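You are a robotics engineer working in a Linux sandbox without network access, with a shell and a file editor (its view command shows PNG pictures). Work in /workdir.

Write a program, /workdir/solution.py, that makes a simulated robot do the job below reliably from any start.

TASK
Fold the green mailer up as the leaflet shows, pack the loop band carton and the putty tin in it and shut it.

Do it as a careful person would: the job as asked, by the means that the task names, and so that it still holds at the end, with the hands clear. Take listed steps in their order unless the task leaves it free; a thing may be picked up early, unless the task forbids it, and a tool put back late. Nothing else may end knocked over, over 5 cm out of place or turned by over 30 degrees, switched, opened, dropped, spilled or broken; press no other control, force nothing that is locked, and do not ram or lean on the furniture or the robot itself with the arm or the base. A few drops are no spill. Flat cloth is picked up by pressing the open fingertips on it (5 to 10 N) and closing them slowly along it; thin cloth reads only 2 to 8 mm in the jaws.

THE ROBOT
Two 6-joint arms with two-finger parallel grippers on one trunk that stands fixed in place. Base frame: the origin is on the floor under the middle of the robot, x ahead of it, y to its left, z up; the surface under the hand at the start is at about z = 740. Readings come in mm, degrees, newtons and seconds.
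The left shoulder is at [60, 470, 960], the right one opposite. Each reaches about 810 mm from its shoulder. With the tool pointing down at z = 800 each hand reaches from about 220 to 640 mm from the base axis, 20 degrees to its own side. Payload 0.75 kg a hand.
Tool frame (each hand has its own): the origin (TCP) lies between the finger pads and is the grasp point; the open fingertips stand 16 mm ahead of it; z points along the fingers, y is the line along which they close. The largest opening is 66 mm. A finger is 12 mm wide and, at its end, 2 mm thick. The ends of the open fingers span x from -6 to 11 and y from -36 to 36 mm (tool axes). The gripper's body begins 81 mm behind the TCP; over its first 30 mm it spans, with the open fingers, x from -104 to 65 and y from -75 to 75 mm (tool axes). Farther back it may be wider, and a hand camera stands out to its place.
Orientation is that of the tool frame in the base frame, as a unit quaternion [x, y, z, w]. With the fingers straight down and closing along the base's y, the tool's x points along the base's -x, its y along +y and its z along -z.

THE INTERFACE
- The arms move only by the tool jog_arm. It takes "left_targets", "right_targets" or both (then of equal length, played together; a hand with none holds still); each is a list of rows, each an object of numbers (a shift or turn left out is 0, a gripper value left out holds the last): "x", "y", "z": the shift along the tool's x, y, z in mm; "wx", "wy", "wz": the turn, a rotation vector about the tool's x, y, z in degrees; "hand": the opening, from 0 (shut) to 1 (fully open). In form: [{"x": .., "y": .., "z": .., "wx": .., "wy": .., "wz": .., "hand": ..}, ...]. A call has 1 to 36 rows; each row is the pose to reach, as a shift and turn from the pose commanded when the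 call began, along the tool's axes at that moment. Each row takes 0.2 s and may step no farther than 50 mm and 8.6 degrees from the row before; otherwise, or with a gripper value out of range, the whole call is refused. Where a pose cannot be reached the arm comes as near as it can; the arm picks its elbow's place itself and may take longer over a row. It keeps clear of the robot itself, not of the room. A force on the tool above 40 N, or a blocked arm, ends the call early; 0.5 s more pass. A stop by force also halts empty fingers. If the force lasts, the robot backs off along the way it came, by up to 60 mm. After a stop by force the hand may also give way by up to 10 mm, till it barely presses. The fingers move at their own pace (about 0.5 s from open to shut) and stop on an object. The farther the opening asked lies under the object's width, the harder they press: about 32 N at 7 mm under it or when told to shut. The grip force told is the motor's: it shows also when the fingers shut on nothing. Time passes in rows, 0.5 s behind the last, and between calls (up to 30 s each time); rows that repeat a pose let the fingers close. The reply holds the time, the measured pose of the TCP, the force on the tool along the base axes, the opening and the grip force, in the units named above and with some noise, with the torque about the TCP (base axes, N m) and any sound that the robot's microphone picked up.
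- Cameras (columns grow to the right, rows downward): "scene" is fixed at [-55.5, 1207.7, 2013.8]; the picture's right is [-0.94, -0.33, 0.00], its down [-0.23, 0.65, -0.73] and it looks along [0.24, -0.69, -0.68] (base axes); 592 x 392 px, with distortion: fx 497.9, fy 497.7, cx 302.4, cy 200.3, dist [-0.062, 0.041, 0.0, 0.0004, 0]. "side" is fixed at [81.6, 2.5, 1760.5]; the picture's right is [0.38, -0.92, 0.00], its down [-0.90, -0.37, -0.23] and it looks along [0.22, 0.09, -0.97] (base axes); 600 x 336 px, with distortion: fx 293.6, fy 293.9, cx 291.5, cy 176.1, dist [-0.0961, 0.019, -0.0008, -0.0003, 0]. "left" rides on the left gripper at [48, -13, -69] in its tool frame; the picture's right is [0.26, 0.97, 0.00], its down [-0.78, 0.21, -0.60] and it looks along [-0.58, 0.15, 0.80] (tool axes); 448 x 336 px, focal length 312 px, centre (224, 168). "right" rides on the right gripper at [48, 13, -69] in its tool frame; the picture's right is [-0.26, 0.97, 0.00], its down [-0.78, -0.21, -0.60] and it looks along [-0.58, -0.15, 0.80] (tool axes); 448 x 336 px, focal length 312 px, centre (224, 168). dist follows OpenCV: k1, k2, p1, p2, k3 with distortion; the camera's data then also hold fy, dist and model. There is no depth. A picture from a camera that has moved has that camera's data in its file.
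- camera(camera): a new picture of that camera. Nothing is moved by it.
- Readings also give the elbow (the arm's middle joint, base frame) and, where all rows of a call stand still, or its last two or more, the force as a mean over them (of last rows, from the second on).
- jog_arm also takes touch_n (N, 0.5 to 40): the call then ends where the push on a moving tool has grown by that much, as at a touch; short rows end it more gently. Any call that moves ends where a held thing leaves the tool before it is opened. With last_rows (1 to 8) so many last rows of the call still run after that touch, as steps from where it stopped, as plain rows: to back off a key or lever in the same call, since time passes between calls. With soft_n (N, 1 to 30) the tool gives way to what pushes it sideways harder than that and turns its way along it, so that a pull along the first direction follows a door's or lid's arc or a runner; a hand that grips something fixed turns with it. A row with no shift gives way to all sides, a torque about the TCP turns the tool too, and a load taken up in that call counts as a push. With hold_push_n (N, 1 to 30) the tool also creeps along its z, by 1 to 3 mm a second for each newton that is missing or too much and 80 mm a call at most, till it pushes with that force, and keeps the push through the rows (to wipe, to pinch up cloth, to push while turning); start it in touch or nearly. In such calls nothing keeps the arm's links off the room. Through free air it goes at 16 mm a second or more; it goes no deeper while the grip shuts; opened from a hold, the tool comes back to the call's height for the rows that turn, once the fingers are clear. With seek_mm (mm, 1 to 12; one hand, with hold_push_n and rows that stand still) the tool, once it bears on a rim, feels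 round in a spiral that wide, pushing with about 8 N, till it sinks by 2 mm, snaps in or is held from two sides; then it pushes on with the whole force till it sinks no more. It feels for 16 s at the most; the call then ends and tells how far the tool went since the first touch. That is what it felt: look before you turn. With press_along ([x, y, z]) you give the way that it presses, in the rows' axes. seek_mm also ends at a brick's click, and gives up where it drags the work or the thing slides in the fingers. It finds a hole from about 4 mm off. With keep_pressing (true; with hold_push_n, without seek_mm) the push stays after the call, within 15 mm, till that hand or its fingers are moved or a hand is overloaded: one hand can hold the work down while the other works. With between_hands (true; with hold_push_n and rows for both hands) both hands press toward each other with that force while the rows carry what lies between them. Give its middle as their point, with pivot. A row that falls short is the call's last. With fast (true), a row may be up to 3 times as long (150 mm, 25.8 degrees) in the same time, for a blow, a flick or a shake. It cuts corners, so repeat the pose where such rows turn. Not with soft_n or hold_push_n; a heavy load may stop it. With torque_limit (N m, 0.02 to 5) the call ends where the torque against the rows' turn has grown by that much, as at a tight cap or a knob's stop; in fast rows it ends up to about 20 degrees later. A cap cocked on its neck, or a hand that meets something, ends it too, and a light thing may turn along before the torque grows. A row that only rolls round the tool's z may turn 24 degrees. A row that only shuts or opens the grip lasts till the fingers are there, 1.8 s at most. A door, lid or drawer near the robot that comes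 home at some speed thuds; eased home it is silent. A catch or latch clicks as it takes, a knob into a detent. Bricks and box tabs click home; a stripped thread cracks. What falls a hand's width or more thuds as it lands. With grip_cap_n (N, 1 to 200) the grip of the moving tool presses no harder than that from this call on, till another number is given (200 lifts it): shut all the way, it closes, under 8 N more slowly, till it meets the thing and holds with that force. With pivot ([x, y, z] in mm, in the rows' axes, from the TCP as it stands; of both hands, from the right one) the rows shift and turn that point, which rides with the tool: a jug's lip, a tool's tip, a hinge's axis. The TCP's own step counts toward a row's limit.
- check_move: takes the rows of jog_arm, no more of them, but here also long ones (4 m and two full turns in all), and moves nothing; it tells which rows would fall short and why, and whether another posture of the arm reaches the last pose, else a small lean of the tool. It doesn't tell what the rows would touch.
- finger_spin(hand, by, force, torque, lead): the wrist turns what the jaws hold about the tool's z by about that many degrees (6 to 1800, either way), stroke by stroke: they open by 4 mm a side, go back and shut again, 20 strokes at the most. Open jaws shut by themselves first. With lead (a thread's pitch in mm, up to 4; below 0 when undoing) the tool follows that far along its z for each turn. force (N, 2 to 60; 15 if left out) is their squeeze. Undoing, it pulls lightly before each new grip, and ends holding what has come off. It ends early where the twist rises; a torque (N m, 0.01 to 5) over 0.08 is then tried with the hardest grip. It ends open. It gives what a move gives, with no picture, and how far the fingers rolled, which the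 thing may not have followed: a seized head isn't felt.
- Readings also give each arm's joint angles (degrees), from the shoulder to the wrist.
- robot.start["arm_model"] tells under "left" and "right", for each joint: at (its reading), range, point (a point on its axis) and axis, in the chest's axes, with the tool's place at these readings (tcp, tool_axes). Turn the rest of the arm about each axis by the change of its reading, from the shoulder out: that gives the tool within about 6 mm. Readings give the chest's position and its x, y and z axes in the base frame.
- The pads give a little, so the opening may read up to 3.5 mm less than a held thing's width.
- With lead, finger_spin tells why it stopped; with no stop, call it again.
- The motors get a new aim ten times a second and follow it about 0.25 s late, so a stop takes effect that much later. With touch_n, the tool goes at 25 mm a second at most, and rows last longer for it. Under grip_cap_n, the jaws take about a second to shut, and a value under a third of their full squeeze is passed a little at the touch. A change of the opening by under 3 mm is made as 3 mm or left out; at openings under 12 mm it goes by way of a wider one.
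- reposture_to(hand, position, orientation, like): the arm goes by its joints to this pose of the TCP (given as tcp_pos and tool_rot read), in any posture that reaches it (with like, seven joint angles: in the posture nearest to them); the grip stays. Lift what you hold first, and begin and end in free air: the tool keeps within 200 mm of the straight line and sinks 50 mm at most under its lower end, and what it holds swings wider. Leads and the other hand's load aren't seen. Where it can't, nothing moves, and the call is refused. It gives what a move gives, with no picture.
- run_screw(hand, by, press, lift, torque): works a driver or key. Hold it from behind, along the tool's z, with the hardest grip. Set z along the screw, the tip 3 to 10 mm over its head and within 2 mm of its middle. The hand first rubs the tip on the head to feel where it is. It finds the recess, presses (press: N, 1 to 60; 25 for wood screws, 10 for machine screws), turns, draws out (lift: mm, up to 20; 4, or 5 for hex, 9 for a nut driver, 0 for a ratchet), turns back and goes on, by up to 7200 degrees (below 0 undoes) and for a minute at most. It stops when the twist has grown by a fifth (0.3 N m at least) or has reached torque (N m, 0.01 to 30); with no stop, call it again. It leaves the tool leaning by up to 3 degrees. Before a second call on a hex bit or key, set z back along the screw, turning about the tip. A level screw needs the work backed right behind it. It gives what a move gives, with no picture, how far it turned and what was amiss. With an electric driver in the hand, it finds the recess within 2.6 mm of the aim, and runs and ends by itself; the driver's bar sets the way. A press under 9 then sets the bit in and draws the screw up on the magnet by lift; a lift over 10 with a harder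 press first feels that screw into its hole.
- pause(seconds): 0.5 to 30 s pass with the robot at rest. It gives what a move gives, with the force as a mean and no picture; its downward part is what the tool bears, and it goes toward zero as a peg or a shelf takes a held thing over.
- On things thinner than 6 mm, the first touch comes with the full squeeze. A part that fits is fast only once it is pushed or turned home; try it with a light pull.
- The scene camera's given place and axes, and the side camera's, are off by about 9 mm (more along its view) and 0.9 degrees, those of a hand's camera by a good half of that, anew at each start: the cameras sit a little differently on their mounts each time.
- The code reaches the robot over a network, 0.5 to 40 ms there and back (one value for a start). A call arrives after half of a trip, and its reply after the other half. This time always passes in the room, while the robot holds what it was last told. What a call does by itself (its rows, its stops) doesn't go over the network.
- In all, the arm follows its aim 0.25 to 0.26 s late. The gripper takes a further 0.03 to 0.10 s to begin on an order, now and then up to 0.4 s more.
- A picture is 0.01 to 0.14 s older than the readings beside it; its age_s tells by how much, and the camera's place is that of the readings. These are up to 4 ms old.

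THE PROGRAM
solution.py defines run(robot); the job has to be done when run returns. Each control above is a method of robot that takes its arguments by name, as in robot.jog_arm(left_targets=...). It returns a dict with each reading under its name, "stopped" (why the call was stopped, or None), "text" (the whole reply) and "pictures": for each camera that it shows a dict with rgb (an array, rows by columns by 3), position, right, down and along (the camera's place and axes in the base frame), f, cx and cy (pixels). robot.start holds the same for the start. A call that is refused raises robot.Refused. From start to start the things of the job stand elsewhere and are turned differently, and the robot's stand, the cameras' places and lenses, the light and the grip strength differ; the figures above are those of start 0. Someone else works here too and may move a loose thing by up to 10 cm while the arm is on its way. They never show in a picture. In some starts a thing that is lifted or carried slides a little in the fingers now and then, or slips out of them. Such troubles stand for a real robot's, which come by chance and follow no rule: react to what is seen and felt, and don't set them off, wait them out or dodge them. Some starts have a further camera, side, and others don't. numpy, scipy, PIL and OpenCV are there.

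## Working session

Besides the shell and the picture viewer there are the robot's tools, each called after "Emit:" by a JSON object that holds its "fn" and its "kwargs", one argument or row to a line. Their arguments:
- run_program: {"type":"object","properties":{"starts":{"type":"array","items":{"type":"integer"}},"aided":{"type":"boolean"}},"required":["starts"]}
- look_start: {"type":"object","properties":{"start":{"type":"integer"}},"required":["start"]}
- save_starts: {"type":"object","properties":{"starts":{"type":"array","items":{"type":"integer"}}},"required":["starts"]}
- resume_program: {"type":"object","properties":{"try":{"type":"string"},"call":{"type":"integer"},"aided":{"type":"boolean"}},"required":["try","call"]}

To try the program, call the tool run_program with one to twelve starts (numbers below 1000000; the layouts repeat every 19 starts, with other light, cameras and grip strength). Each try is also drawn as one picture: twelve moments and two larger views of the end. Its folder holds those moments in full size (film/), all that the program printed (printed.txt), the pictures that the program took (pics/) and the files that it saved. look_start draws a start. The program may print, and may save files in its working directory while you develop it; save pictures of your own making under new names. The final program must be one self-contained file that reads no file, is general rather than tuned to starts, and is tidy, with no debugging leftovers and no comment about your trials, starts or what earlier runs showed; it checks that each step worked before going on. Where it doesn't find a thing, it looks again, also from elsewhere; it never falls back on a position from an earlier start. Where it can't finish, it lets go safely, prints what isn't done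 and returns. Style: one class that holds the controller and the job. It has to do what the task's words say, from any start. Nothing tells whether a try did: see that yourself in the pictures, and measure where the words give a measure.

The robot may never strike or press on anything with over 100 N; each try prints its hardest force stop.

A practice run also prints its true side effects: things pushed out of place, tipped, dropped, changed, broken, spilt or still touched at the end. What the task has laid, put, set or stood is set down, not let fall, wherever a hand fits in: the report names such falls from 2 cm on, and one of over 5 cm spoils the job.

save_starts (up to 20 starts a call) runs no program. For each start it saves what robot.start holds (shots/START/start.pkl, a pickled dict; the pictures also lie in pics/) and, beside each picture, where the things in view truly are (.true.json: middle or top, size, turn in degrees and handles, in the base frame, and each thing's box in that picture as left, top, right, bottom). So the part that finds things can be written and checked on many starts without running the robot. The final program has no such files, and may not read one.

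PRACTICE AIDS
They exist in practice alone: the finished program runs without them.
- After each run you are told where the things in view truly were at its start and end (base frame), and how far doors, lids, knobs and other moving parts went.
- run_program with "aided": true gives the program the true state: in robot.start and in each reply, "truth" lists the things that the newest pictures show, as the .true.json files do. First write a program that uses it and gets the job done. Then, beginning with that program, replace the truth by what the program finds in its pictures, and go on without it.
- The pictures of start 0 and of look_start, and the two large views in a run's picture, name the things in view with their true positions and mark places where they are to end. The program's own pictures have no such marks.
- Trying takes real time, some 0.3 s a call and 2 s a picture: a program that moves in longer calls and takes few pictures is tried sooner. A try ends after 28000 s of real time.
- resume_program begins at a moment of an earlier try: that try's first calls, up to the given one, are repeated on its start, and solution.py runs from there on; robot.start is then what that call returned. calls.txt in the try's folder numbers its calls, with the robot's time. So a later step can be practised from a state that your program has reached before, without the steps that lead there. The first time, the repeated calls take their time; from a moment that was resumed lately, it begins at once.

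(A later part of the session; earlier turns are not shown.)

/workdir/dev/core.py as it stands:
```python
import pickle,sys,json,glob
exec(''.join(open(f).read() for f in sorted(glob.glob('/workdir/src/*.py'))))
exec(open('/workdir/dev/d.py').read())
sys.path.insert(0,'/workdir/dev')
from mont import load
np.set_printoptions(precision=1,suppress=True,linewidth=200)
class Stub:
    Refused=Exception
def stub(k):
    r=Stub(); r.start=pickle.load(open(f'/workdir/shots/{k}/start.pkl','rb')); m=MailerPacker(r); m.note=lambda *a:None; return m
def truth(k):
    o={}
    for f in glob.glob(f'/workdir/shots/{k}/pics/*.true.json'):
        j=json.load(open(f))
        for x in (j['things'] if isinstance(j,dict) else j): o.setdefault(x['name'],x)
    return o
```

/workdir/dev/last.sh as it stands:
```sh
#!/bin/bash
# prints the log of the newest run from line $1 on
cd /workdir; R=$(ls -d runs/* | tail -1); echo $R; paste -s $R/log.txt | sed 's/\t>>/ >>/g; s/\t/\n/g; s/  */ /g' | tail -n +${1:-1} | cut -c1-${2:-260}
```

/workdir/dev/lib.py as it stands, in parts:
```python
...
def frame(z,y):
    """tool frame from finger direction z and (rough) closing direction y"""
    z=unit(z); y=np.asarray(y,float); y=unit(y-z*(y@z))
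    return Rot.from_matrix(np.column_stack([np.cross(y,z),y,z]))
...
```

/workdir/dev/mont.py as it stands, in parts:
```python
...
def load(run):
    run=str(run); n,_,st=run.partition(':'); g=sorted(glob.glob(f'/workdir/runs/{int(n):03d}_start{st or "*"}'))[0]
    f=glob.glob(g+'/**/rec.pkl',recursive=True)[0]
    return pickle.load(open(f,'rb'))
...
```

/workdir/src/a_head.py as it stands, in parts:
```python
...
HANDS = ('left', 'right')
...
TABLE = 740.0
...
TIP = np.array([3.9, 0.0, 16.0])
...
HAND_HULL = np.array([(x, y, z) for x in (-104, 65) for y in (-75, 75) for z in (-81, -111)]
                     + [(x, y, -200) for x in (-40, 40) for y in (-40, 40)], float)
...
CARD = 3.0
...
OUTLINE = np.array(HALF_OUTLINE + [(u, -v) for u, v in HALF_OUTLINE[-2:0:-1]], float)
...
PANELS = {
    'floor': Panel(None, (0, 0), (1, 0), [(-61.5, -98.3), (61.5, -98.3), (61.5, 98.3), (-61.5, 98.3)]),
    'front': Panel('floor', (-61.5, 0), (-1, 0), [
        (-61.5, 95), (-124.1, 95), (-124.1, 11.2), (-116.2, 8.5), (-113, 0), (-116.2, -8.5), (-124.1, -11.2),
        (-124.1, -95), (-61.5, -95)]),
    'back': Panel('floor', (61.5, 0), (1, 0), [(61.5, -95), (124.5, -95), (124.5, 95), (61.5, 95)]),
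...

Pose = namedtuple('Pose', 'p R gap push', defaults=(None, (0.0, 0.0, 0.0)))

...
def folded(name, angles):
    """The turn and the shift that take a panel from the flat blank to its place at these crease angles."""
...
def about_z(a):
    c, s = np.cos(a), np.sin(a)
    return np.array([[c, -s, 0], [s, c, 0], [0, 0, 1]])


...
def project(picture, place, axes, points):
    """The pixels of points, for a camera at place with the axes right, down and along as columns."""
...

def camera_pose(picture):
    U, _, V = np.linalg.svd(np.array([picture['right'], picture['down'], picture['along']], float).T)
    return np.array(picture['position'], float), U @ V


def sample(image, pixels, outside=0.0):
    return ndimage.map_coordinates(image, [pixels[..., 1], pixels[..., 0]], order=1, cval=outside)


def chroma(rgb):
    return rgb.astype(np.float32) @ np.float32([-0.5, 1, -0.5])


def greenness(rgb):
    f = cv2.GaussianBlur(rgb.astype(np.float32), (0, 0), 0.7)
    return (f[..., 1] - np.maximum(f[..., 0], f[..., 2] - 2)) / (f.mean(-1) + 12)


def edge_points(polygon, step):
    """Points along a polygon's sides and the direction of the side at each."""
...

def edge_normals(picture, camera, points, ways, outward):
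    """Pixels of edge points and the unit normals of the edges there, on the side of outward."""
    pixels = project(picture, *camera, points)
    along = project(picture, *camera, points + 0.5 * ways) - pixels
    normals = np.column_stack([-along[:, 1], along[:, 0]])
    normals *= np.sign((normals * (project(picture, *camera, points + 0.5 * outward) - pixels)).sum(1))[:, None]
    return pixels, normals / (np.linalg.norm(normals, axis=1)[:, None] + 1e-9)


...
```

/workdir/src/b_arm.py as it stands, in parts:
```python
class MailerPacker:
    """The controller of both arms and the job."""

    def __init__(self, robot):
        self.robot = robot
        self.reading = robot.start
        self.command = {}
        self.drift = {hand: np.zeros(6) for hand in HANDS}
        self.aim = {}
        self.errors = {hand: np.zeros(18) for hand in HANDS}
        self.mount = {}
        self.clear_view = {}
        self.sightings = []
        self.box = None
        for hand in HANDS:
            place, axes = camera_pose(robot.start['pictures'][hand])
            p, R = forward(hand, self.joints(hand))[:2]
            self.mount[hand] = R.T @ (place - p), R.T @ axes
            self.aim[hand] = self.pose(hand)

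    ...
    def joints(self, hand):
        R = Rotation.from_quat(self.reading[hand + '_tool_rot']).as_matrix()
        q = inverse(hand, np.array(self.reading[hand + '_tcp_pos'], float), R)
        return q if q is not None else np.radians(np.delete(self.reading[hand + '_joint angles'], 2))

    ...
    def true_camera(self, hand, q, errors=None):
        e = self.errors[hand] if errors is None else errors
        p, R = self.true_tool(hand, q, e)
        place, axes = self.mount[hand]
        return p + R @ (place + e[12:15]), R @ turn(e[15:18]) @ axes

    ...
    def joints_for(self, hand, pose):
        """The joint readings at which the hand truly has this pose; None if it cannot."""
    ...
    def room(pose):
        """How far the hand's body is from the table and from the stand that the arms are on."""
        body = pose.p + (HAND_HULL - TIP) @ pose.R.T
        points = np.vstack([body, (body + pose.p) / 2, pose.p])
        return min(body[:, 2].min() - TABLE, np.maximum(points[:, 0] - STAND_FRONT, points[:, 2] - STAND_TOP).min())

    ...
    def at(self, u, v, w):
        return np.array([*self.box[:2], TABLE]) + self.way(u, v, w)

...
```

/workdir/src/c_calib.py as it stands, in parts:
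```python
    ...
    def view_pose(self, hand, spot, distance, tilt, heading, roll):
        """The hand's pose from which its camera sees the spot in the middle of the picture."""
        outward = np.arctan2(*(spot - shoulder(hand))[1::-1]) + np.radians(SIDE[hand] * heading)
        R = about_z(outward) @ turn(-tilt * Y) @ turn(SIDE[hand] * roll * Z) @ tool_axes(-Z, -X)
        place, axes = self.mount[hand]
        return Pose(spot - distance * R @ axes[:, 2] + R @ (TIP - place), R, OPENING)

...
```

Emit:
{"fn": "resume_program", "kwargs": {
  "try": "012_start16",
  "call": 39,
  "aided": true
}}

```text
start 16: the program ran to its end; ended at 182 s after 96 calls; force stops 0; side effects: none; picture: runs/028_start16/film.png
truly, at the start (base frame, mm): green mailer middle [311.0, -11.0, 741.0], turned -88.0 degrees; loop band carton middle [234.0, 358.0, 749.0], turned -5.0 degrees; green mailer inside top [315.0, -11.0, 743.0], turned -88.0 degrees; putty tin middle [430.0, -255.0, 749.0], turned 87.0 degrees; green mailer right outer wall middle [314.0, -141.0, 741.0], turned to 0.0 degrees (shut 90.0, open 0.0); green mailer right back ear middle [406.0, -131.0, 741.0], turned to 0.0 degrees (shut 90.0, open 0.0); green mailer right wall top middle [315.0, -176.0, 741.0], turned to 0.0 degrees (shut 90.0, open 0.0); green mailer back wall middle [404.0, -8.0, 741.0], turned to -0.0 degrees (shut 90.0, open 0.0); green mailer right inner wall middle [316.0, -210.0, 741.0], turned to 0.0 degrees (shut 90.0, open 0.0); green mailer right front ear middle [222.0, -136.0, 741.0], turned to -0.0 degrees (shut 90.0, open 0.0); green mailer front wall middle [218.0, -13.0, 741.0], turned to 0.0 degrees (shut 90.0, open 0.0); green mailer left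 outer wall middle [307.0, 119.0, 741.0], turned to 0.0 degrees (shut 90.0, open 0.0); green mailer left wall top middle [306.0, 154.0, 741.0], turned to 0.0 degrees (shut 90.0, open 0.0); green mailer left back ear middle [399.0, 114.0, 741.0], turned to 0.0 degrees (shut 90.0, open 0.0); green mailer left inner wall middle [305.0, 188.0, 741.0], turned to 0.0 degrees (shut 90.0, open 0.0); green mailer right lid wing middle [499.0, -116.0, 741.0], turned to 0.0 degrees (shut 90.0, open 0.0)
truly, at the end (base frame, mm): green mailer middle [314.0, -16.0, 741.0], turned -89.0 degrees; loop band carton middle [234.0, 358.0, 749.0], turned -5.0 degrees; green mailer inside top [318.0, -15.0, 743.0], turned -89.0 degrees; putty tin middle [430.0, -255.0, 749.0], turned 87.0 degrees; thumb nut middle [400.0, 425.0, 747.0], turned 180.0 degrees; thumb nut middle [400.0, 485.0, 747.0], turned 180.0 degrees; thumb nut middle [460.0, 425.0, 747.0], turned 180.0 degrees; thumb nut middle [460.0, 485.0, 747.0], turned 180.0 degrees; cover rail middle [430.0, 554.0, 744.0], turned 0.0 degrees; green mailer right inner wall middle [318.0, -214.0, 749.0], turned to 5.5 degrees (shut 90.0, open 0.0); green mailer left inner wall middle [310.0, 183.0, 746.0], turned to 8.2 degrees (shut 90.0, open 0.0); green mailer right wall top middle [317.0, -180.0, 742.0], turned to 6.3 degrees (shut 90.0, open 0.0); cover rail middle [430.0, 610.0, 744.0], turned 0.0 degrees; green mailer left wall top middle [311.0, 149.0, 742.0], turned to -0.6 degrees (shut 90.0, open 0.0); green mailer right outer wall middle [317.0, -146.0, 742.0], turned to 0.0 degrees (shut 90.0, open 0.0); green mailer right back ear middle [408.0, -136.0, 742.0], turned to 0.1 degrees (shut 90.0, open 0.0)
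truly, parts that move: green mailer right outer wall turns from 90 (shut) to 0 (open) degrees: 0 at the start, 0 to 5 on the way, 0 at the end; green mailer right back ear turns from 90 (shut) to 0 (open) degrees: 0 at the start, 0 to 0.1 on the way, 0.1 at the end; green mailer right wall top turns from 90 (shut) to 0 (open) degrees: 0 at the start, 0 to 22 on the way, 6.3 at the end; green mailer back wall turns from 90 (shut) to 0 (open) degrees: -0 at the start, -0 to -0 on the way, 0 at the end; green mailer right inner wall turns from 90 (shut) to 0 (open) degrees: 0 at the start, 0 to 20.1 on the way, 5.5 at the end; green mailer right front ear turns from 90 (shut) to 0 (open) degrees: -0 at the start, -0 to -0 on the way, 0 at the end; green mailer front wall turns from 90 (shut) to 0 (open) degrees: 0 at the start, 0 to 0.1 on the way, 0.1 at the end; green mailer left outer wall turns from 90 (shut) to 0 (open) degrees: 0 at the start, 0 to 2 on the way, 0.1 at the end
```

```bash
cd /workdir && bash dev/last.sh 1 170
```

```text
runs/028_start16
40 cam side @311,-11,741 y2 t0
40 sync -4.31,-4.55,0.36 @311,-11,741 y2 t0
40 PRY left 198,140.70
41 l 198,112,86 e -0.8,-2.0,-1.3 F -15,11,1 g66 | r 198,-40,90 e -0.3,-0.3,-0.2 F -11,-8,3 g0 @311,-11,741 y2 t0
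42 l 198,112,14 e 0.2,-2.3,1.0 F 2,-1,4 g66 | r 198,-40,20 e 1.0,0.1,-0.1 F -4,-3,5 g0 @311,-11,741 y2 t0
43 l 198,112,7 e 0.7,-2.4,2.6 F 9,-7,12 g66 @311,-11,742 y2 t0
44 r 198,-40,11 e 0.9,-0.1,-0.4 F -10,-7,4 g0 @311,-11,742 y2 t0
45 r 198,-40,4 e 1.5,-0.0,-0.6 F -2,-2,13 g0 @311,-11,742 y2 t0
46 r 198,-36,4 e 1.9,-4.0,-0.9 F -9,-14,16 g0 @311,-11,742 y2 t0
47 l 198,112,7 e 0.8,-2.3,2.6 F 2,7,9 g66 @311,-11,742 y2 t0
48 l 198,112,9 e -3.7,-7.8,1.4 F 13,-8,-5 g66 @311,-10,742 y2 t0
49 l 198,112,10 e -15.3,-21.9,3.4 F 16,-12,-7 g66 @311,-10,742 y2 t0
50 l 198,112,12 e -15.3,-21.9,2.1 F 11,-10,-8 g66 @311,-10,742 y2 t0
51 l 198,112,13 e -15.1,-21.6,2.1 F 9,-7,-8 g66 @311,-10,742 y2 t0
52 l 198,117,13 e 0.8,-0.7,-0.4 F 18,-13,-6 g66 | r 198,-36,4 e 1.8,-1.6,-0.6 F -9,-7,17 g0 @311,-10,742 y2 t0
53 l 198,117,7 e 0.6,-0.1,0.1 F -1,2,3 g66 @311,-10,742 y2 t0
54 l 198,110,7 e 1.4,2.4,0.7 F -16,17,4 g66 @311,-10,742 y2 t0
55 l 198,109,15 e 1.4,2.7,-2.4 F 10,-3,-8 g66 @311,-10,742 y2 t0 LLW:5.9
56 l 198,107,24 e -9.7,-13.8,1.8 F -0,-1,-8 g66 @311,-9,742 y1 t0
57 l 198,103,33 e -6.9,-11.8,1.9 F 1,-0,-7 g66 @311,-9,742 y1 t0
58 l 198,94,44 e -7.3,-11.6,2.0 F -15,13,1 g66 @311,-9,742 y1 t0
59 l 198,94,44 e 1.1,-1.7,0.1 F -2,1,1 g66 @311,-9,742 y1 t0
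60 l 198,119,44 e 2.2,0.2,0.3 F 19,-13,-5 g66 @311,-9,742 y1 t0
61 r 200,-42,64 e -2.6,0.5,-3.0 F 2,2,-7 g0 @312,-9,742 y1 t0
62 l 198,115,104 e 2.1,2.2,1.3 F 2,-1,-6 g66 @312,-9,742 y1 t0
63 cam side @312,-9,742 y1 t0
63 sync 1.14,-2.00,-1.00 @312,-9,742 y1 t0
64 l 35,408,240 e -0.4,-1.7,2.7 F 9,-3,0 g66 | r 21,-391,240 e 3.0,0.1,3.3 F 7,2,0 g66 @312,-9,742 y1 t0
64 PRY right 198,-140.70
65 r 198,-112,86 e 0.2,0.0,-0.0 F -15,-9,2 g66 | l 198,40,90 e -1.3,-0.2,-1.2 F -11,9,3 g0 @312,-9,742 y1 t0
66 r 198,-112,14 e -1.0,-1.0,0.1 F -3,-1,4 g66 | l 198,40,20 e -1.8,-0.7,-0.9 F -10,9,5 g0 @312,-9,742 y1 t0
67 r 198,-112,7 e -0.4,-0.3,-0.5 F -10,-7,8 g66 @312,-9,742 y1 t0
68 l 198,40,11 e 1.2,-2.2,3.8 F -4,5,5 g0 @312,-9,742 y1 t0
69 l 198,40,4 e 0.3,-1.8,-0.2 F -10,7,17 g0 @312,-9,742 y1 t0
70 l 198,36,4 e 0.9,-0.5,-0.2 F -6,10,13 g0 @313,-11,742 y1 t0
71 r 198,-112,7 e 0.0,0.2,-0.8 F -5,-9,9 g66 @313,-12,742 y1 t0
72 r 198,-112,9 e -4.3,7.3,-2.8 F 4,-1,-5 g66 @313,-11,742 y1 t0
73 r 198,-112,10 e -5.2,7.5,-1.7 F 18,8,-8 g66 @313,-11,742 y1 t0 RLW:2.6
74 r 198,-112,12 e -5.4,7.5,-2.3 F 14,5,-9 g66 @313,-11,742 y1 t0 RLW:3.6
75 r 198,-112,13 e -4.8,7.6,-2.0 F 12,5,-8 g66 @313,-11,742 y1 t0 RLW:5.2
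76 r 198,-117,13 e 0.0,1.9,-0.4 F 18,12,-7 g66 | l 198,36,4 e 0.9,-0.8,-0.3 F 4,-3,13 g0 @313,-11,742 y1 t0 RLW:0.7
77 r 198,-117,7 e -0.8,-1.3,-1.0 F -11,-6,6 g66 @313,-11,742 y1 t0 RLW:0.7
78 r 198,-110,7 e -3.0,5.7,0.7 F -9,-8,2 g66 @313,-11,742 y1 t0 RLW:0.7
79 r 198,-109,15 e -7.0,12.5,3.4 F 9,7,-7 g66 @313,-11,742 y1 t0 RLW:1.2
80 r 198,-107,24 e -6.9,12.2,1.2 F 3,2,-8 g66 @313,-11,742 y1 t0 RLW:1.2
81 r 198,-103,33 e -7.4,12.7,1.7 F 1,1,-8 g66 @313,-11,742 y1 t0 RLW:1.2
82 r 198,-94,44 e -7.2,12.8,2.2 F -12,-9,-0 g66 @313,-11,742 y1 t0 RLW:1.2
83 r 198,-94,44 e 1.5,0.9,4.1 F -6,-4,2 g66 @313,-11,742 y1 t0 RLW:1.2
84 r 198,-119,44 e 1.6,0.2,0.0 F 19,12,-5 g66 @313,-11,742 y1 t0 RLW:1.2
85 l 199,39,64 e -0.9,-0.7,-0.1 F 7,-5,-7 g0 @313,-11,742 y1 t0 RLW:1.2
86 r 198,-115,104 e 0.5,-0.2,0.6 F 2,1,-6 g66 @313,-11,742 y1 t0 RLW:1.2
87 cam side @313,-11,742 y1 t0 RLW:1.2
87 sync 0.93,2.00,0.00 @313,-11,742 y1 t0 RLW:1.2
88 l 34,410,240 e 1.7,0.2,3.4 F 9,-3,1 g66 | r 20,-389,240 e 1.4,-0.1,1.6 F 9,2,-0 g66 @313,-11,742 y1 t0
88 PRY left 0,228.50
89 l 0,200,86 e 0.8,-0.8,0.7 F 2,-1,5 g66 | r 0,40,90 e -1.1,3.2,-0.6 F -5,-9,4 g0 @313,-11,742 y1 t0
90 l 0,200,14 e -0.5,-1.5,1.0 F 3,-2,4 g66 | r 0,40,20 e -1.0,3.1,1.5 F -3,-3,4 g0 @313,-11,742 y1 t0
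91 l 0,200,7 e -0.1,-1.5,2.7 F 1,0,16 g66 @313,-11,742 y1 t0
92 r 0,40,11 e -0.4,3.4,0.9 F -4,-5,5 g0 @313,-11,742 y1 t0
93 r 0,40,4 e -1.1,2.0,-0.4 F -2,-4,11 g0 @313,-11,741 y1 t0
94 r 0,44,4 e -0.6,-0.1,-0.8 F -5,-14,17 g0 @313,-11,741 y1 t0
95 l 0,200,7 e 0.0,-1.7,2.8 F 0,5,15 g66 @313,-11,741 y1 t0
96 l 0,200,9 e -6.0,-7.4,2.1 F 2,-2,-7 g66 @313,-11,741 y1 t0
97 l 0,200,10 e -5.9,-7.6,1.5 F 1,-0,-8 g66 @313,-11,741 y1 t0
98 l 0,200,12 e -5.4,-8.1,2.8 F 2,-3,-8 g66 @313,-10,741 y1 t0
99 l 0,200,13 e -5.5,-7.6,2.3 F 1,-1,-8 g66 @313,-10,741 y1 t0
100 l -0,205,13 e 1.3,-1.7,1.0 F 7,-7,-6 g66 | r 0,44,4 e -0.6,1.4,-0.3 F -1,-2,14 g0 @313,-10,741 y1 t0
101 l -0,205,7 e 0.9,-0.8,0.5 F 1,-3,4 g66 @313,-10,741 y1 t0
102 l 0,198,7 e 0.9,3.2,0.1 F -4,10,4 g66 @313,-10,741 y1 t0
103 l 0,197,16 e 0.9,3.5,-1.2 F -1,7,-9 g66 @313,-10,741 y1 t0 LIW:1.4 LOW:2 LWT:1.7
104 l 0,194,26 e 1.0,4.2,-1.3 F 2,6,-6 g66 @313,-10,741 y1 t0 LIW:7.3 LOW:0.9 LWT:7.3
105 l 0,190,36 e 1.2,5.5,-1.3 F -2,8,-8 g66 @313,-10,741 y1 t0 LIW:12.3 LWT:12.4
106 l 0,180,48 e 1.5,6.2,-0.1 F -3,10,-3 g66 @313,-10,741 y1 t0 LIW:25.3 LWT:14.9
107 l 0,180,48 e 1.9,5.2,1.2 F -5,8,-3 g66 @313,-10,741 y1 t0 LIW:26.7 LWT:14.9
108 l 0,205,48 e 1.8,-1.0,0.7 F 8,-7,-6 g66 @313,-10,741 y1 t0 LIW:8.2 LWT:-0.6
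109 r -1,41,64 e -1.0,0.2,-0.5 F 5,7,-9 g0 @313,-10,741 y1 t0 LIW:8.2 LWT:-0.6
110 l 0,201,108 e 0.6,0.2,-0.4 F -1,-1,-6 g66 @313,-10,741 y1 t0 LIW:8.2 LWT:-0.6
111 cam side @313,-10,741 y1 t0 LIW:8.2 LWT:-0.6
111 sync 0.07,-3.00,0.00 @313,-10,741 y1 t0 LIW:8.2 LWT:-0.6
112 l 34,409,240 e -0.6,-0.6,1.2 F 1,-1,-8 g66 | r 20,-390,240 e 2.0,0.2,1.9 F 5,1,-0 g66 @313,-10,741 y1 t0 LIW:8.2 LWT:-0.6
112 PRY right 0,-228.50
113 r -0,-200,86 e 1.1,0.4,0.7 F -0,-1,4 g66 | l -0,-40,90 e 0.1,-0.6,-0.0 F -5,10,2 g0 @313,-10,741 y1 t0 LWT:-0.6
114 r -0,-200,14 e 1.3,-0.2,0.1 F 2,1,4 g66 | l -0,-40,20 e 0.6,-1.2,1.7 F -1,1,5 g0 @313,-10,741 y1 t0 LWT:-0.6
115 r -0,-200,7 e 0.8,-1.5,0.1 F -3,-3,14 g66 @313,-10,741 y1 t0 LWT:-0.6
116 l -0,-40,11 e -0.3,0.3,0.5 F -4,8,5 g0 @313,-10,741 y1 t0 LWT:-0.6
117 l -0,-40,4 e 0.4,-0.7,-0.4 F -3,5,14 g0 @313,-11,741 y1 t0 LWT:-0.6
118 l -0,-44,4 e 0.2,-0.9,-0.3 F -5,12,15 g0 @314,-15,741 y1 t0 LWT:-0.6
119 r -0,-200,7 e 1.0,-1.5,0.0 F 1,-7,10 g66 @314,-15,741 y1 t0 LWT:-0.6
120 r -0,-200,9 e -2.4,2.6,-0.0 F 4,-2,-7 g66 @314,-16,741 y1 t0 LWT:-0.6 ROW:0.9
121 r -0,-200,10 e -2.5,2.7,-1.4 F 6,1,-9 g66 @314,-16,741 y1 t0 LWT:-0.6 ROW:0.9
122 r -0,-200,12 e -2.1,2.4,0.3 F 3,-1,-9 g66 @314,-16,741 y1 t0 LWT:-0.6 ROW:1.9
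123 r 0,-205,12 e -0.2,1.7,0.0 F 7,6,-8 g66 | l -0,-44,4 e 0.3,-1.2,-0.5 F 0,2,16 g0 @314,-16,741 y1 t0 LWT:-0.6
124 r 0,-205,7 e 0.2,0.1,0.2 F 1,0,6 g66 @314,-16,741 y1 t0 LWT:-0.6
125 r -0,-198,7 e -0.1,0.6,0.1 F -3,-7,5 g66 @314,-16,741 y1 t0 LWT:-0.6
126 r -0,-197,16 e -0.4,0.3,-0.5 F -0,-4,-9 g66 @314,-16,741 y1 t0 LWT:-0.6 RIW:1.4 ROW:3.1 RWT:1.7
127 r -0,-194,26 e 0.1,-1.1,-1.3 F 0,-5,-9 g66 @314,-16,741 y1 t0 LWT:-0.6 RIW:4.1 ROW:4.6 RWT:4.5
128 r -0,-190,36 e 0.4,-3.5,-2.1 F -2,-6,-8 g66 @314,-16,741 y1 t0 LWT:-0.6 RIW:7.5 ROW:5 RWT:7.9
129 r -0,-180,48 e 1.0,-1.4,-0.3 F 0,-5,-6 g66 @314,-16,741 y1 t0 LWT:-0.6 RIW:20.1 RWT:22
130 r -0,-180,48 e 1.4,-1.4,0.1 F 1,-1,-6 g66 @314,-16,741 y1 t0 LWT:-0.6 RIW:18.8 ROW:1.8 RWT:20.9
131 r -0,-205,48 e 1.4,1.3,0.2 F 7,7,-6 g66 @314,-16,741 y1 t0 LWT:-0.6 RIW:5.5 RWT:6.3
132 l 0,-41,64 e -1.0,0.3,-2.2 F 1,-3,-7 g0 @314,-16,741 y1 t0 LWT:-0.6 RIW:5.5 RWT:6.3
133 r -0,-201,108 e 1.1,-0.1,-0.7 F -1,0,-7 g66 @314,-16,741 y1 t0 LWT:-0.6 RIW:5.5 RWT:6.3
134 cam side @314,-16,741 y1 t0 LWT:-0.6 RIW:5.5 RWT:6.3
134 sync 0.93,-2.00,0.00 @314,-16,741 y1 t0 LWT:-0.6 RIW:5.5 RWT:6.3
135 l 33,415,240 e 1.1,0.5,2.8 F 9,-3,1 g66 | r 19,-384,240 e 1.2,-0.8,1.7 F 1,1,-5 g66 @314,-16,741 y1 t0 LIW:8.2 LWT:-0.6 RIW:5.5 RWT:6.3
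```

```bash
cd /workdir && python3 - <<'E'
import sys; sys.path.insert(0,'dev')
from mont import load
for r in (19,20,25,26,27):
    rec=load(r); print(r,[(x['n'],x['cam']) for x in rec if x['kind']=='cam' and x['cam'] in('left','right')][:14])
E
python3 dev/mont.py 26 cam=left,right c=3 s=1.2
```

```text
19 [(118, 'left')]
20 [(88, 'left')]
25 [(46, 'left'), (55, 'left'), (61, 'left'), (71, 'left'), (78, 'left'), (83, 'left')]
26 [(88, 'left'), (95, 'left'), (102, 'left'), (107, 'left')]
27 [(56, 'left'), (67, 'left')]
(806, 1614, 3)
```

View /workdir/dev/a.png

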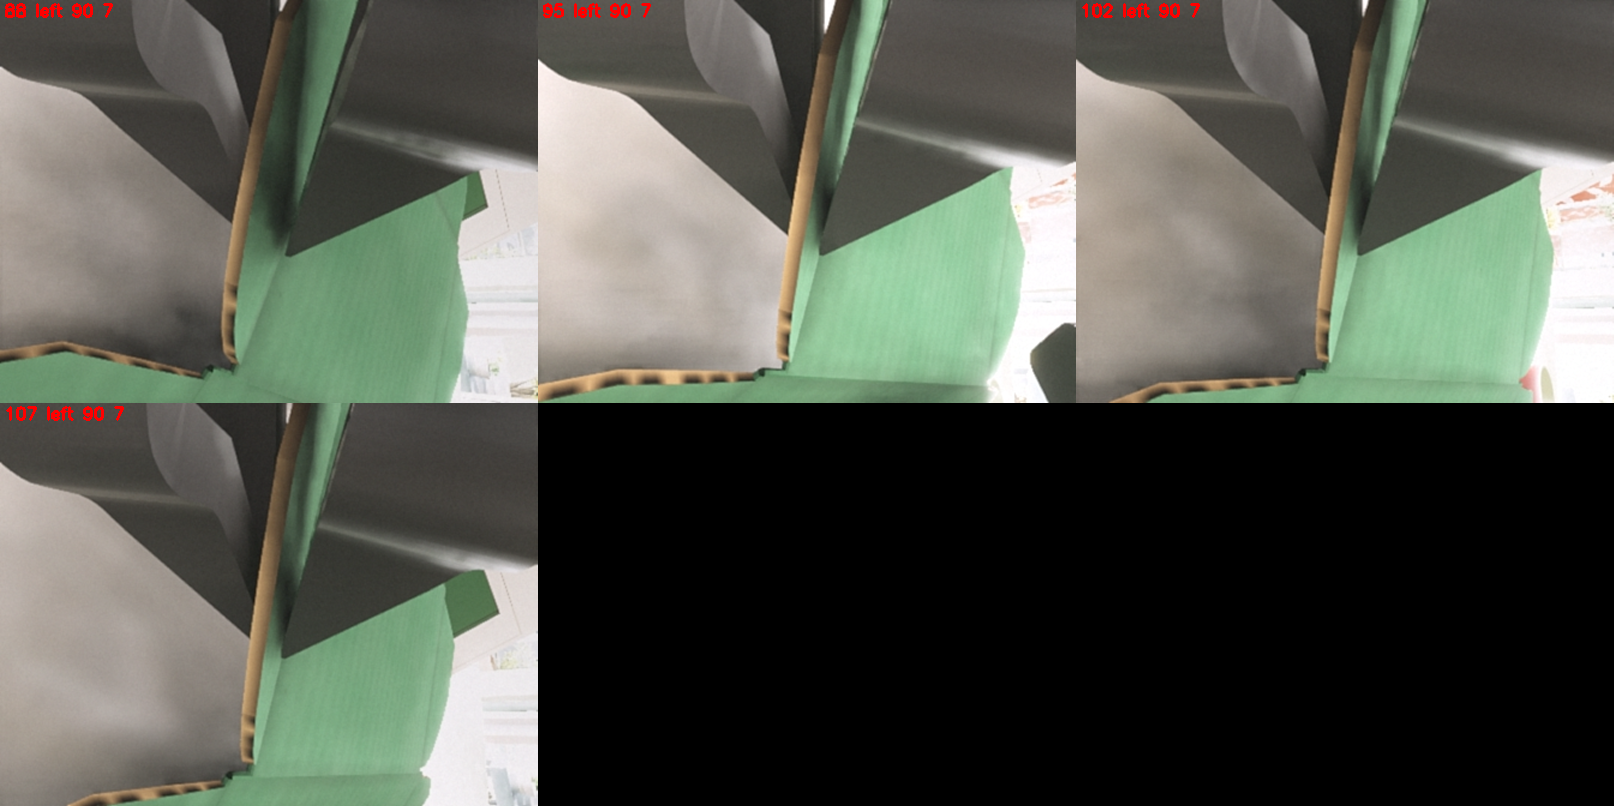

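```bash
cd /workdir && python3 - <<'E'
s=open('src/a_head.py').read()
new='''class Card:
    """The mailer at one set of crease angles, in its own frame."""

    NAMES = list(PANELS)
    BOUNDS = np.array([[(*np.min(p.outline, 0), 0), (*np.max(p.outline, 0), CARD)] for p in PANELS.values()])
    CORNER = np.array([-130.0, -235.0])
    SHEET = cv2.fillPoly(np.zeros((1880, 1750), np.uint8), [np.int32(np.round(4 * (OUTLINE - CORNER)))], 1)
    SHEET += cv2.erode(SHEET, np.ones((5, 5), np.uint8))
    EDGES = np.array([(k, *point, w, *way, 0) for k, panel in enumerate(PANELS.values())
                      for point, way in zip(*edge_points(np.array(panel.outline, float), 4.0)) for w in (0, CARD)])

    def __init__(self, angles):
        self.turns, self.shifts = map(np.array, zip(*(folded(name, angles) for name in self.NAMES)))

    def edges(self, which=slice(None), along=0.0):
        """Points on the borders of the panels' faces."""
        rows = self.EDGES[which]
        panels = rows[:, 0].astype(int)
        return np.einsum('nij,nj->ni', self.turns[panels], rows[:, 1:4] + along * rows[:, 4:]) + self.shifts[panels]

    def cast(self, place, rays):
        """For each ray: how far off it meets the card, and whether on a green face rather than a cut edge."""
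        starts = np.einsum('pji,pj->pi', self.turns, place - self.shifts)
        ways = (rays @ self.turns + 1e-9).astype(np.float32)
        a, b = ((self.BOUNDS[:, k] - starts).astype(np.float32)[:, None] / ways for k in (0, 1))
        near, far = np.minimum(a, b).max(-1), np.maximum(a, b).min(-1)
        panel, ray = np.nonzero((near < far) & (near > 0))
        reach = near[panel, ray, None] + (far - near)[panel, ray, None] * np.linspace(0, 1, 5)
        cells = np.int32(4 * (starts[panel, None, :2] + reach[..., None] * ways[panel, ray, None, :2] - self.CORNER) + 0.5)
        sheet = self.SHEET[cells[..., 1], cells[..., 0]]
        reach = np.where(sheet > 0, reach, np.inf).min(1)
        order = np.argsort(-reach)
        depth, green = np.full(len(rays), np.inf), np.zeros(len(rays), bool)
        depth[ray[order]], green[ray[order]] = reach[order], sheet[order, 0] == 2
        return depth, green


class MailerPacker:'''
s=s.replace('class MailerPacker:',new)
s=s.replace('''def camera_pose(picture):''','''def rays_of(picture, axes, pixels):
    """The unit directions in which a camera sees these pixels."""
    lens = np.array([[picture['f'], 0, picture['cx']], [0, picture.get('fy', picture['f']), picture['cy']], [0, 0, 1]])
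    flat = cv2.undistortPoints(np.reshape(pixels, (-1, 1, 2)).astype(float), lens, np.array(picture.get('dist', [0.0] * 5)))
    rays = np.column_stack([flat[:, 0], np.ones(len(flat))]) @ axes.T
    return rays / np.linalg.norm(rays, axis=1)[:, None]


def camera_pose(picture):''')
s=s.replace("        self.box = None\n","        self.box = None\n        self.angles = dict.fromkeys(list(PANELS)[1:], 0.0)\n")
open('src/a_head.py','w').write(s)
E
cat > src/c_see.py <<'E'

    # ---------------------------------------------------------------- following the mailer as it is folded

    def camera_on(self, picture, box):
        """A picture's camera in the frame of a mailer that lies at box."""
        place, axes = self.true_camera(picture['hand'], picture['q'])
        back = about_z(-np.radians(box[2]))
        return back @ (place - [*box[:2], TABLE]), back @ axes

    def match_edges(self, picture, box, card, reach):
        """The card's edges that should show in a picture, and where green ends near each (nan if nowhere)."""
        place, axes = camera = self.camera_on(picture, box)
        points = card.edges()
        pixels = project(picture, *camera, points)
        which = np.flatnonzero((sample(picture['usable'], pixels) > 0.99) & ((points - place) @ axes[:, 2] > 30))
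        if not len(which):
            return which, np.zeros((0, 2)), np.zeros((0, 2)), np.zeros(0)
        points, pixels = points[which], pixels[which]
        normals = (project(picture, *camera, card.edges(which, 0.5)) - pixels)[:, ::-1] * [-1, 1]
        normals /= np.linalg.norm(normals, axis=1)[:, None] + 1e-9
        beside = pixels[:, None] + np.array([-2.4, -1.0, 1.0, 2.4])[:, None] * normals[:, None]
        depth, green = (a.reshape(-1, 4) for a in card.cast(place, rays_of(picture, axes, beside)))
        shows = ((green[:, 0] == green[:, 1]) & (green[:, 1] != green[:, 2]) & (green[:, 2] == green[:, 3])
                 & (np.abs(depth[:, 1:3].min(1) - np.linalg.norm(points - place, axis=1)) < 8))
        which, pixels, normals = which[shows], pixels[shows], (normals * np.where(green[:, :1], 1, -1))[shows]
        shifts = np.arange(-reach - 2, reach + 2.1, 0.5)
        line = pixels[:, None] + shifts[:, None] * normals[:, None]
        g, free = sample(picture['green'], line), sample(picture['usable'], line) > 0.99
        falls = ((g[:, 4:-5] >= 0.45) & (g[:, 5:-4] < 0.45) & (g[:, :-9] > 0.55) & (g[:, 7:-2] < 0.35)
                 & free[:, :-9] & free[:, 9:])
        shift = shifts[4:-5][np.where(falls, np.abs(shifts[4:-5]), np.inf).argmin(1)] + 0.25
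        profile = sample(picture['chroma'], pixels[:, None] + (shift[:, None] + np.arange(-2.5, 2.6, 0.5))[..., None] * normals[:, None])
        slope = np.maximum(-np.diff(profile), 0) ** 2 + 1e-6
        shift += slope @ np.arange(-2.25, 2.3, 0.5) / slope.sum(1)
        return which, pixels, normals, np.where(falls.any(1), shift, np.nan)

    def fit_mailer(self, pictures, box, angles, doubts, ranges=(16, 10, 6, 4, 3)):
        """Fits the mailer's place and the creases named in doubts (degrees) to the edges in the pictures.

        Gives place, angles, the doubt left in each of them, and the share of the edges that were found.
        """
        names = list(doubts)
        start = np.array([*box, *(angles[name] for name in names)], float)
        spread, x = np.array([8, 8, 2.5, *doubts.values()], float), start.copy()
        for reach in ranges:
            states = [x] + [x + 0.1 * step for step in np.eye(len(x))]
            cards = [Card({**angles, **dict(zip(names, state[3:]))}) for state in states]
            slopes, misses = [], []
            for picture in pictures:
                which, pixels, normals, shift = self.match_edges(picture, x[:3], cards[0], reach)
                moved = [project(picture, *self.camera_on(picture, state[:3]), card.edges(which))
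                         for state, card in zip(states[1:], cards[1:])]
                slopes.append(10 * ((np.array(moved) - pixels) * normals).sum(-1).T)
                misses.append(shift)
            slopes, misses = np.vstack(slopes), np.concatenate(misses)
            expected, found = len(misses), ~np.isnan(misses)
            slopes, misses, step = slopes[found], misses[found], np.zeros(len(x))
            for scale in np.geomspace(reach / 2, max(0.6, reach / 8), 8):
                weights = 0.25 / (1 + ((misses - slopes @ step) / scale) ** 2) / max(1.0, scale)
                normal = slopes.T @ (weights[:, None] * slopes) + np.diag(spread ** -2)
                step = np.linalg.solve(normal, slopes.T @ (weights * misses) + (start - x) / spread ** 2)
            x = x + step
        share = (np.abs(misses - slopes @ step) < 1.5).sum() / max(expected, 60)
        left = dict(zip(['x', 'y', 'heading', *names], np.sqrt(np.diag(np.linalg.inv(normal)))))
        return x[:3], {**angles, **dict(zip(names, x[3:]))}, left, share

    def prepared(self, picture, hand, q):
        green = greenness(picture['rgb'])
        level = max(0.15, np.median(green[green > 0.1])) if (green > 0.1).any() else 0.3
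        return dict(picture, hand=hand, q=q, green=green / level, chroma=chroma(picture['rgb']),
                    usable=self.clear_view[hand].astype(np.float32))
E
cat > dev/v1.py <<'E'
exec(open('/workdir/dev/core.py').read())
import time
def dev_from(run,name):
    d=stub(16); st=pickle.load(open(f'/workdir/runs/{run}/snap_{name}.pkl','rb')); d.__dict__.update(st); d.angles=dict.fromkeys(list(PANELS)[1:],0.); return d
def pic(d,r):
    d.reading=r['state']; h=r['cam']; return d.prepared(r['reply']['pictures'][h],h,d.joints(h))
def draw(d,p,box,angles,s=2):
    im=cv2.resize(p['rgb'][:,:,::-1],None,fx=s,fy=s,interpolation=cv2.INTER_CUBIC).copy()
    w,px,n,sh=d.match_edges(p,box,Card(angles),3)
    for a,t in zip(px,sh): cv2.circle(im,tuple(np.int32((a+.5)*s-.5)),1,(255,0,0) if abs(t)<1.5 else (0,0,255),-1)
    return im[::-1,::-1] if p['hand'] in HANDS else im
E
cat > dev/v2.py <<'E'
exec(open('/workdir/dev/v1.py').read())
d=dev_from('012_start16','cal'); print(d.box)
ims=[]
for run,n,dbt in ((25,46,{'left wing':20}),(25,71,{'left wing':20}),(27,56,{'left wing':20}),(19,118,{'left back ear':40}),(20,88,{'left back ear':40})):
    r=[x for x in load(run) if x['n']==n][0]; p=pic(d,r); t=time.time()
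    print([ (x['name'][13:],x.get('now',x['centre'])) for x in r['reply']['truth'] if 'mailer' in x['name'] and abs(x.get('now',1))>.5])
    b,a,l,sh=d.fit_mailer([p],d.box,d.angles,dbt); print(run,n,b,{k:round(a[k],1) for k in dbt},{k:round(v,2) for k,v in l.items()},sh,time.time()-t)
    ims.append(draw(d,p,b,a,1))
cv2.imwrite('/workdir/dev/a.png',np.hstack(ims[:4]))
E
python3 dev/v2.py
```

```text
[315.3  -6.5   1.6]Traceback (most recent call last):
  File "/workdir/dev/v2.py", line 6, in <module>
    print([ (x['name'][13:],x.get('now',x['centre'])) for x in r['reply']['truth'] if 'mailer' in x['name'] and abs(x.get('now',1))>.5])
                                        ~^^^^^^^^^^
KeyError: 'centre'
```

```bash
cd /workdir && sed -i "s/x.get('now',x\['centre'\])/x.get('now',x.get('centre'))/" dev/v2.py && python3 dev/v2.py
```

```text
[315.3  -6.5   1.6]
[('', [311.0, -9.0, 742.0]), ('inside', None)]Traceback (most recent call last):
  File "/workdir/dev/v2.py", line 7, in <module>
    b,a,l,sh=d.fit_mailer([p],d.box,d.angles,dbt); print(run,n,b,{k:round(a[k],1) for k in dbt},{k:round(v,2) for k,v in l.items()},sh,time.time()-t)
             ~~~~~~~~~~~~^^^^^^^^^^^^^^^^^^^^^^^^
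  File "<string>", line 638, in fit_mailer
NameError: name 'Card' is not defined. Did you mean: 'CARD'?
```

View /workdir/dev/a.png

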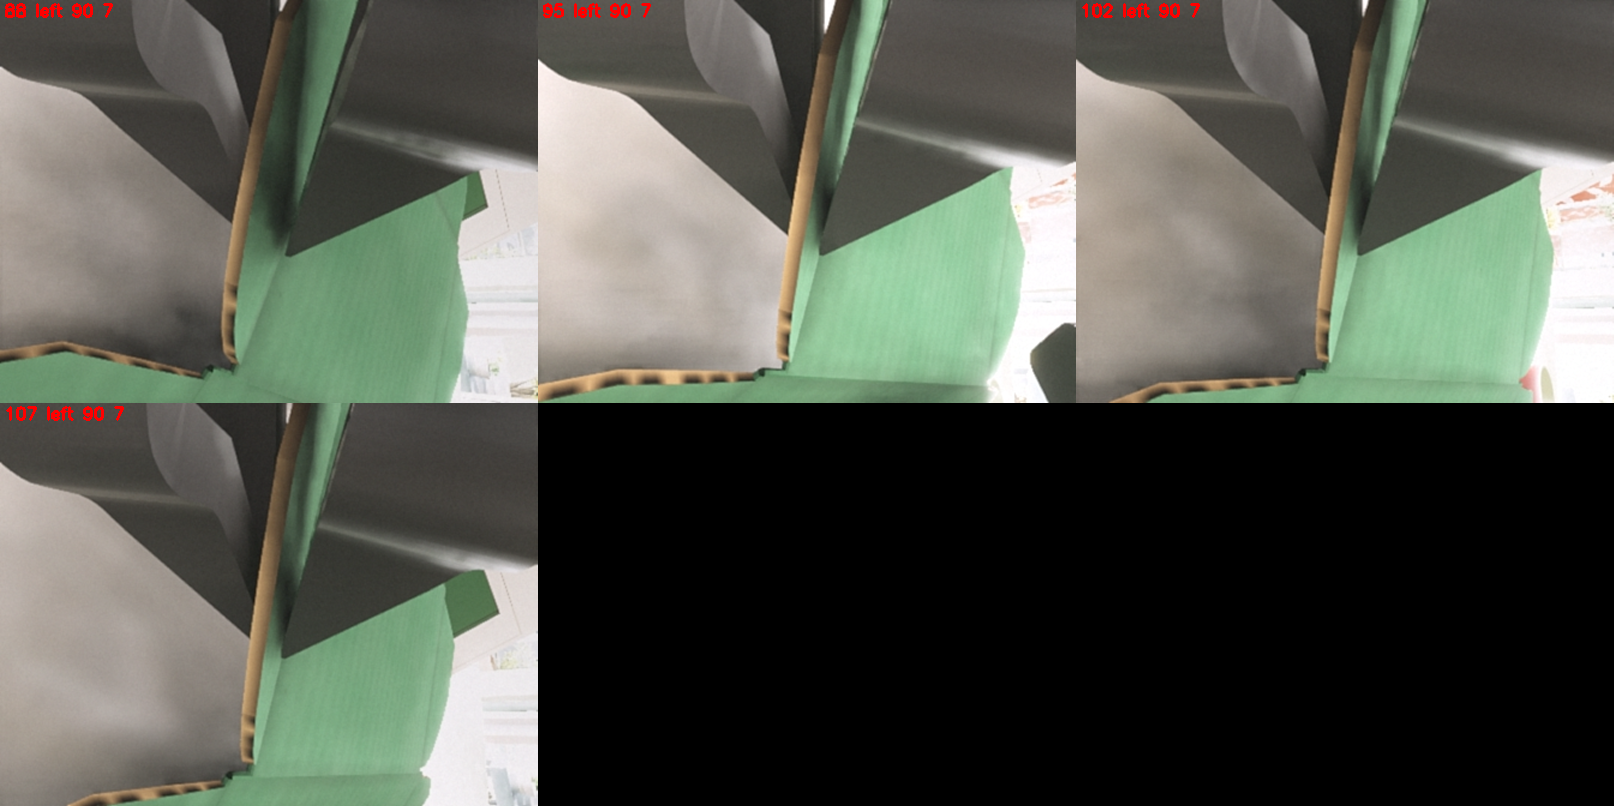

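```bash
cd /workdir && python3 - <<'E'
s=open('src/a_head.py').read()
s=s.replace('''Pose = namedtuple(''','''BOUNDS = np.array([[(*np.min(p.outline, 0), 0), (*np.max(p.outline, 0), CARD)] for p in PANELS.values()])

# The blank in cells of a quarter of a millimetre: 2 on its green face, 1 on its cut edge.
SHEET_CORNER = np.array([-130.0, -235.0])
SHEET = cv2.fillPoly(np.zeros((1880, 1750), np.uint8), [np.int32(np.round(4 * (OUTLINE - SHEET_CORNER)))], 1)
SHEET += cv2.erode(SHEET, np.ones((5, 5), np.uint8))

Pose = namedtuple(''',1).replace(")])\n\nBOUNDS",")])\nBOUNDS")
s=s.replace('''def edge_normals(''','''BORDERS = np.array([(k, *point, w, *way, 0) for k, panel in enumerate(PANELS.values())
                    for point, way in zip(*edge_points(np.array(panel.outline, float), 4.0)) for w in (0, CARD)])


def shaped(angles):
    """The turns and the shifts of all panels at these crease angles."""
    return tuple(map(np.array, zip(*(folded(name, angles) for name in PANELS))))


def borders(shape, which=slice(None), along=0.0):
    """Points on the borders of the panels' faces, in the mailer's frame."""
    rows = BORDERS[which]
    turns, shifts = (a[rows[:, 0].astype(int)] for a in shape)
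    return np.einsum('nij,nj->ni', turns, rows[:, 1:4] + along * rows[:, 4:]) + shifts


def cast(shape, place, rays):
    """For each ray: how far off it meets the card, and whether on a green face rather than a cut edge."""
    turns, shifts = shape
    starts, ways = np.einsum('pji,pj->pi', turns, place - shifts), (rays @ turns + 1e-9).astype(np.float32)
    a, b = ((BOUNDS[:, k] - starts).astype(np.float32)[:, None] / ways for k in (0, 1))
    near, far = np.minimum(a, b).max(-1), np.maximum(a, b).min(-1)
    panel, ray = np.nonzero((near < far) & (near > 0))
    reach = near[panel, ray, None] + (far - near)[panel, ray, None] * np.linspace(0, 1, 5)
    cells = np.int32(4 * (starts[panel, None, :2] + reach[..., None] * ways[panel, ray, None, :2] - SHEET_CORNER) + 0.5)
    sheet = SHEET[cells[..., 1], cells[..., 0]]
    reach = np.where(sheet > 0, reach, np.inf).min(1)
    order = np.argsort(-reach)
    depth, green = np.full(len(rays), np.inf), np.zeros(len(rays), bool)
    depth[ray[order]], green[ray[order]] = reach[order], sheet[order, 0] == 2
    return depth, green


def edge_normals(''',1)
open('src/a_head.py','w').write(s)
s=open('src/b_arm.py').read()
if 'self.angles' not in s: s=s.replace("        self.box = None\n","        self.box = None\n        self.angles = dict.fromkeys(list(PANELS)[1:], 0.0)\n")
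open('src/b_arm.py','w').write(s)
s=open('src/c_see.py').read()
s=s.replace('card.edges()','borders(shape)').replace('card.edges(which, 0.5)','borders(shape, which, 0.5)').replace('card.cast(','cast(shape, ').replace('box, card, reach','box, shape, reach').replace('cards = [Card(','shapes = [shaped(').replace('cards[','shapes[').replace('card.edges(which)','borders(shape, which)').replace('state, card in','state, shape in')
open('src/c_see.py','w').write(s)
E
sed -i 's/Card(/shaped(/' dev/v1.py; python3 dev/v2.py
```

```text
[315.3  -6.5   1.6]
[('', [311.0, -9.0, 742.0]), ('inside', None)]
25 46 [316.2  -4.7   1.9] {'left wing': np.float64(-0.2)} {'x': np.float64(0.95), 'y': np.float64(3.27), 'heading': np.float64(0.73), 'left wing': np.float64(3.03)} 0.4666666666666667 0.039513587951660156
[('', [312.0, -8.0, 742.0]), ('inside', None), ('left lid wing', 14.3)]
25 71 [316.4  -3.3   1.8] {'left wing': np.float64(13.3)} {'x': np.float64(0.61), 'y': np.float64(1.5), 'heading': np.float64(0.38), 'left wing': np.float64(2.76)} 0.7333333333333333 0.028173446655273438
[('', [311.0, -10.0, 742.0]), ('inside', None)]
27 56 [314.2  -5.6   1.7] {'left wing': np.float64(4.4)} {'x': np.float64(2.66), 'y': np.float64(2.96), 'heading': np.float64(0.87), 'left wing': np.float64(6.46)} 0.3333333333333333 0.024675369262695312
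[('', [315.0, -5.0, 742.0]), ('inside', None), ('left back ear', 102.8)]
19 118 [321.   -1.1   0.8] {'left back ear': np.float64(0.0)} {'x': np.float64(0.38), 'y': np.float64(0.93), 'heading': np.float64(0.2), 'left back ear': np.float64(40.0)} 0.8769230769230769 0.07880902290344238
[('', [315.0, -5.0, 742.0]), ('inside', None), ('left back ear', 22.4)]
20 88 [320.1  -0.7   0.8] {'left back ear': np.float64(22.7)} {'x': np.float64(0.86), 'y': np.float64(0.79), 'heading': np.float64(0.28), 'left back ear': np.float64(1.58)} 0.4294478527607362 0.05395913124084473
```

```bash
cd /workdir && cat > dev/t4.py <<'E'
exec(open('/workdir/dev/v1.py').read())
d=dev_from('012_start16','cal')
r=[x for x in load(25) if x['n']==46][0]; p=pic(d,r)
print((p['usable'][::24,::16]).astype(int).__str__().replace(' ',''))
sh=shaped({'back':90,'front':90,'lid':-25,'left front ear':90,'left back ear':90})
P=borders(sh); res=[]
for bx in (320,380):
  d.box=np.array([bx,0,0.]); res=[]
  for v in (20,60):
   for u in (0,40):
    for D in (300,360):
     for tilt in (-20,-10,0,10,20):
      for roll in (0,30,60,90,120):
        ps=d.view_pose('left',d.at(u,v,20),D,tilt,0,roll); q=d.joints_for('left',ps)
        if q is None or d.room(ps)<25: continue
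        hull=ps.p+(HAND_HULL-TIP)@ps.R.T
        if hull[:,1].min()<25: continue
        p['q']=q; cam=d.camera_on(p,d.box); c=(sample(p['usable'],project(p,*cam,P))>.9)
        res.append((round(c.mean(),2),u,v,D,tilt,roll,cam[0].round(),np.degrees(q).round(),ps.p.round()))
  res.sort(key=lambda r:-r[0])
  for r in res[:6]: print(*r)
E
python3 dev/t4.py
```

```text
[[1111111111111111111111111111]
[1111111111111111111111111111]
[1111111111111111111111111111]
[1111111111111111111111111111]
[1111110111111111111111111111]
[0000000111111111111111111111]
[0000000111111111111111111111]
[0000001111111111111000011111]
[0000011111111111111000000111]
[0000111111111111111100000001]
[0000111111111111111100000000]
[0001111111111111111100000000]
[0011111111111111111110000000]
[0111111111111111111111000001]]
0.93 0 60 360 20 0 [-205.  286.  218.] [ 69. -22. 144.  -2.  39.  15.] [164. 226. 895.]
0.88 0 20 360 20 0 [-196.  254.  218.] [ 69. -15. 138.  -2.  38.  13.] [171. 192. 895.]
0.88 40 20 360 20 0 [-170.  241.  218.] [ 65. -11. 135.  -1.  38.  12.] [201. 182. 895.]
0.87 0 60 360 10 0 [-184.  253.  268.] [ 66. -14. 128.   2.  58.   9.] [179. 203. 932.]
0.85 0 60 360 0 0 [-159.  213.  309.] [ 64.  -4. 110.   4.  75.   6.] [196. 175. 964.]
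0.84 40 20 360 10 0 [-149.  208.  268.] [ 63.  -4. 117.   3.  58.   7.] [216. 160. 932.]
0.92 0 60 360 20 0 [-226.  264.  218.] [ 61. -15. 138.  -2.  38.  13.] [209. 210. 895.]
0.91 0 20 360 20 0 [-217.  234.  218.] [ 63.  -9. 132.  -1.  38.  11.] [216. 177. 895.]
0.85 0 60 360 10 0 [-202.  234.  268.] [ 59.  -8. 121.   3.  58.   7.] [226. 189. 932.]
0.84 40 20 360 20 0 [-189.  222.  218.] [ 59.  -5. 128.  -0.  38.  10.] [247. 168. 895.]
0.84 0 60 360 0 0 [-173.  197.  309.] [ 57.   2. 102.   4.  76.   5.] [246. 163. 964.]
0.81 0 20 360 10 0 [-194.  203.  268.] [ 61.  -2. 115.   3.  58.   7.] [231. 155. 932.]
```

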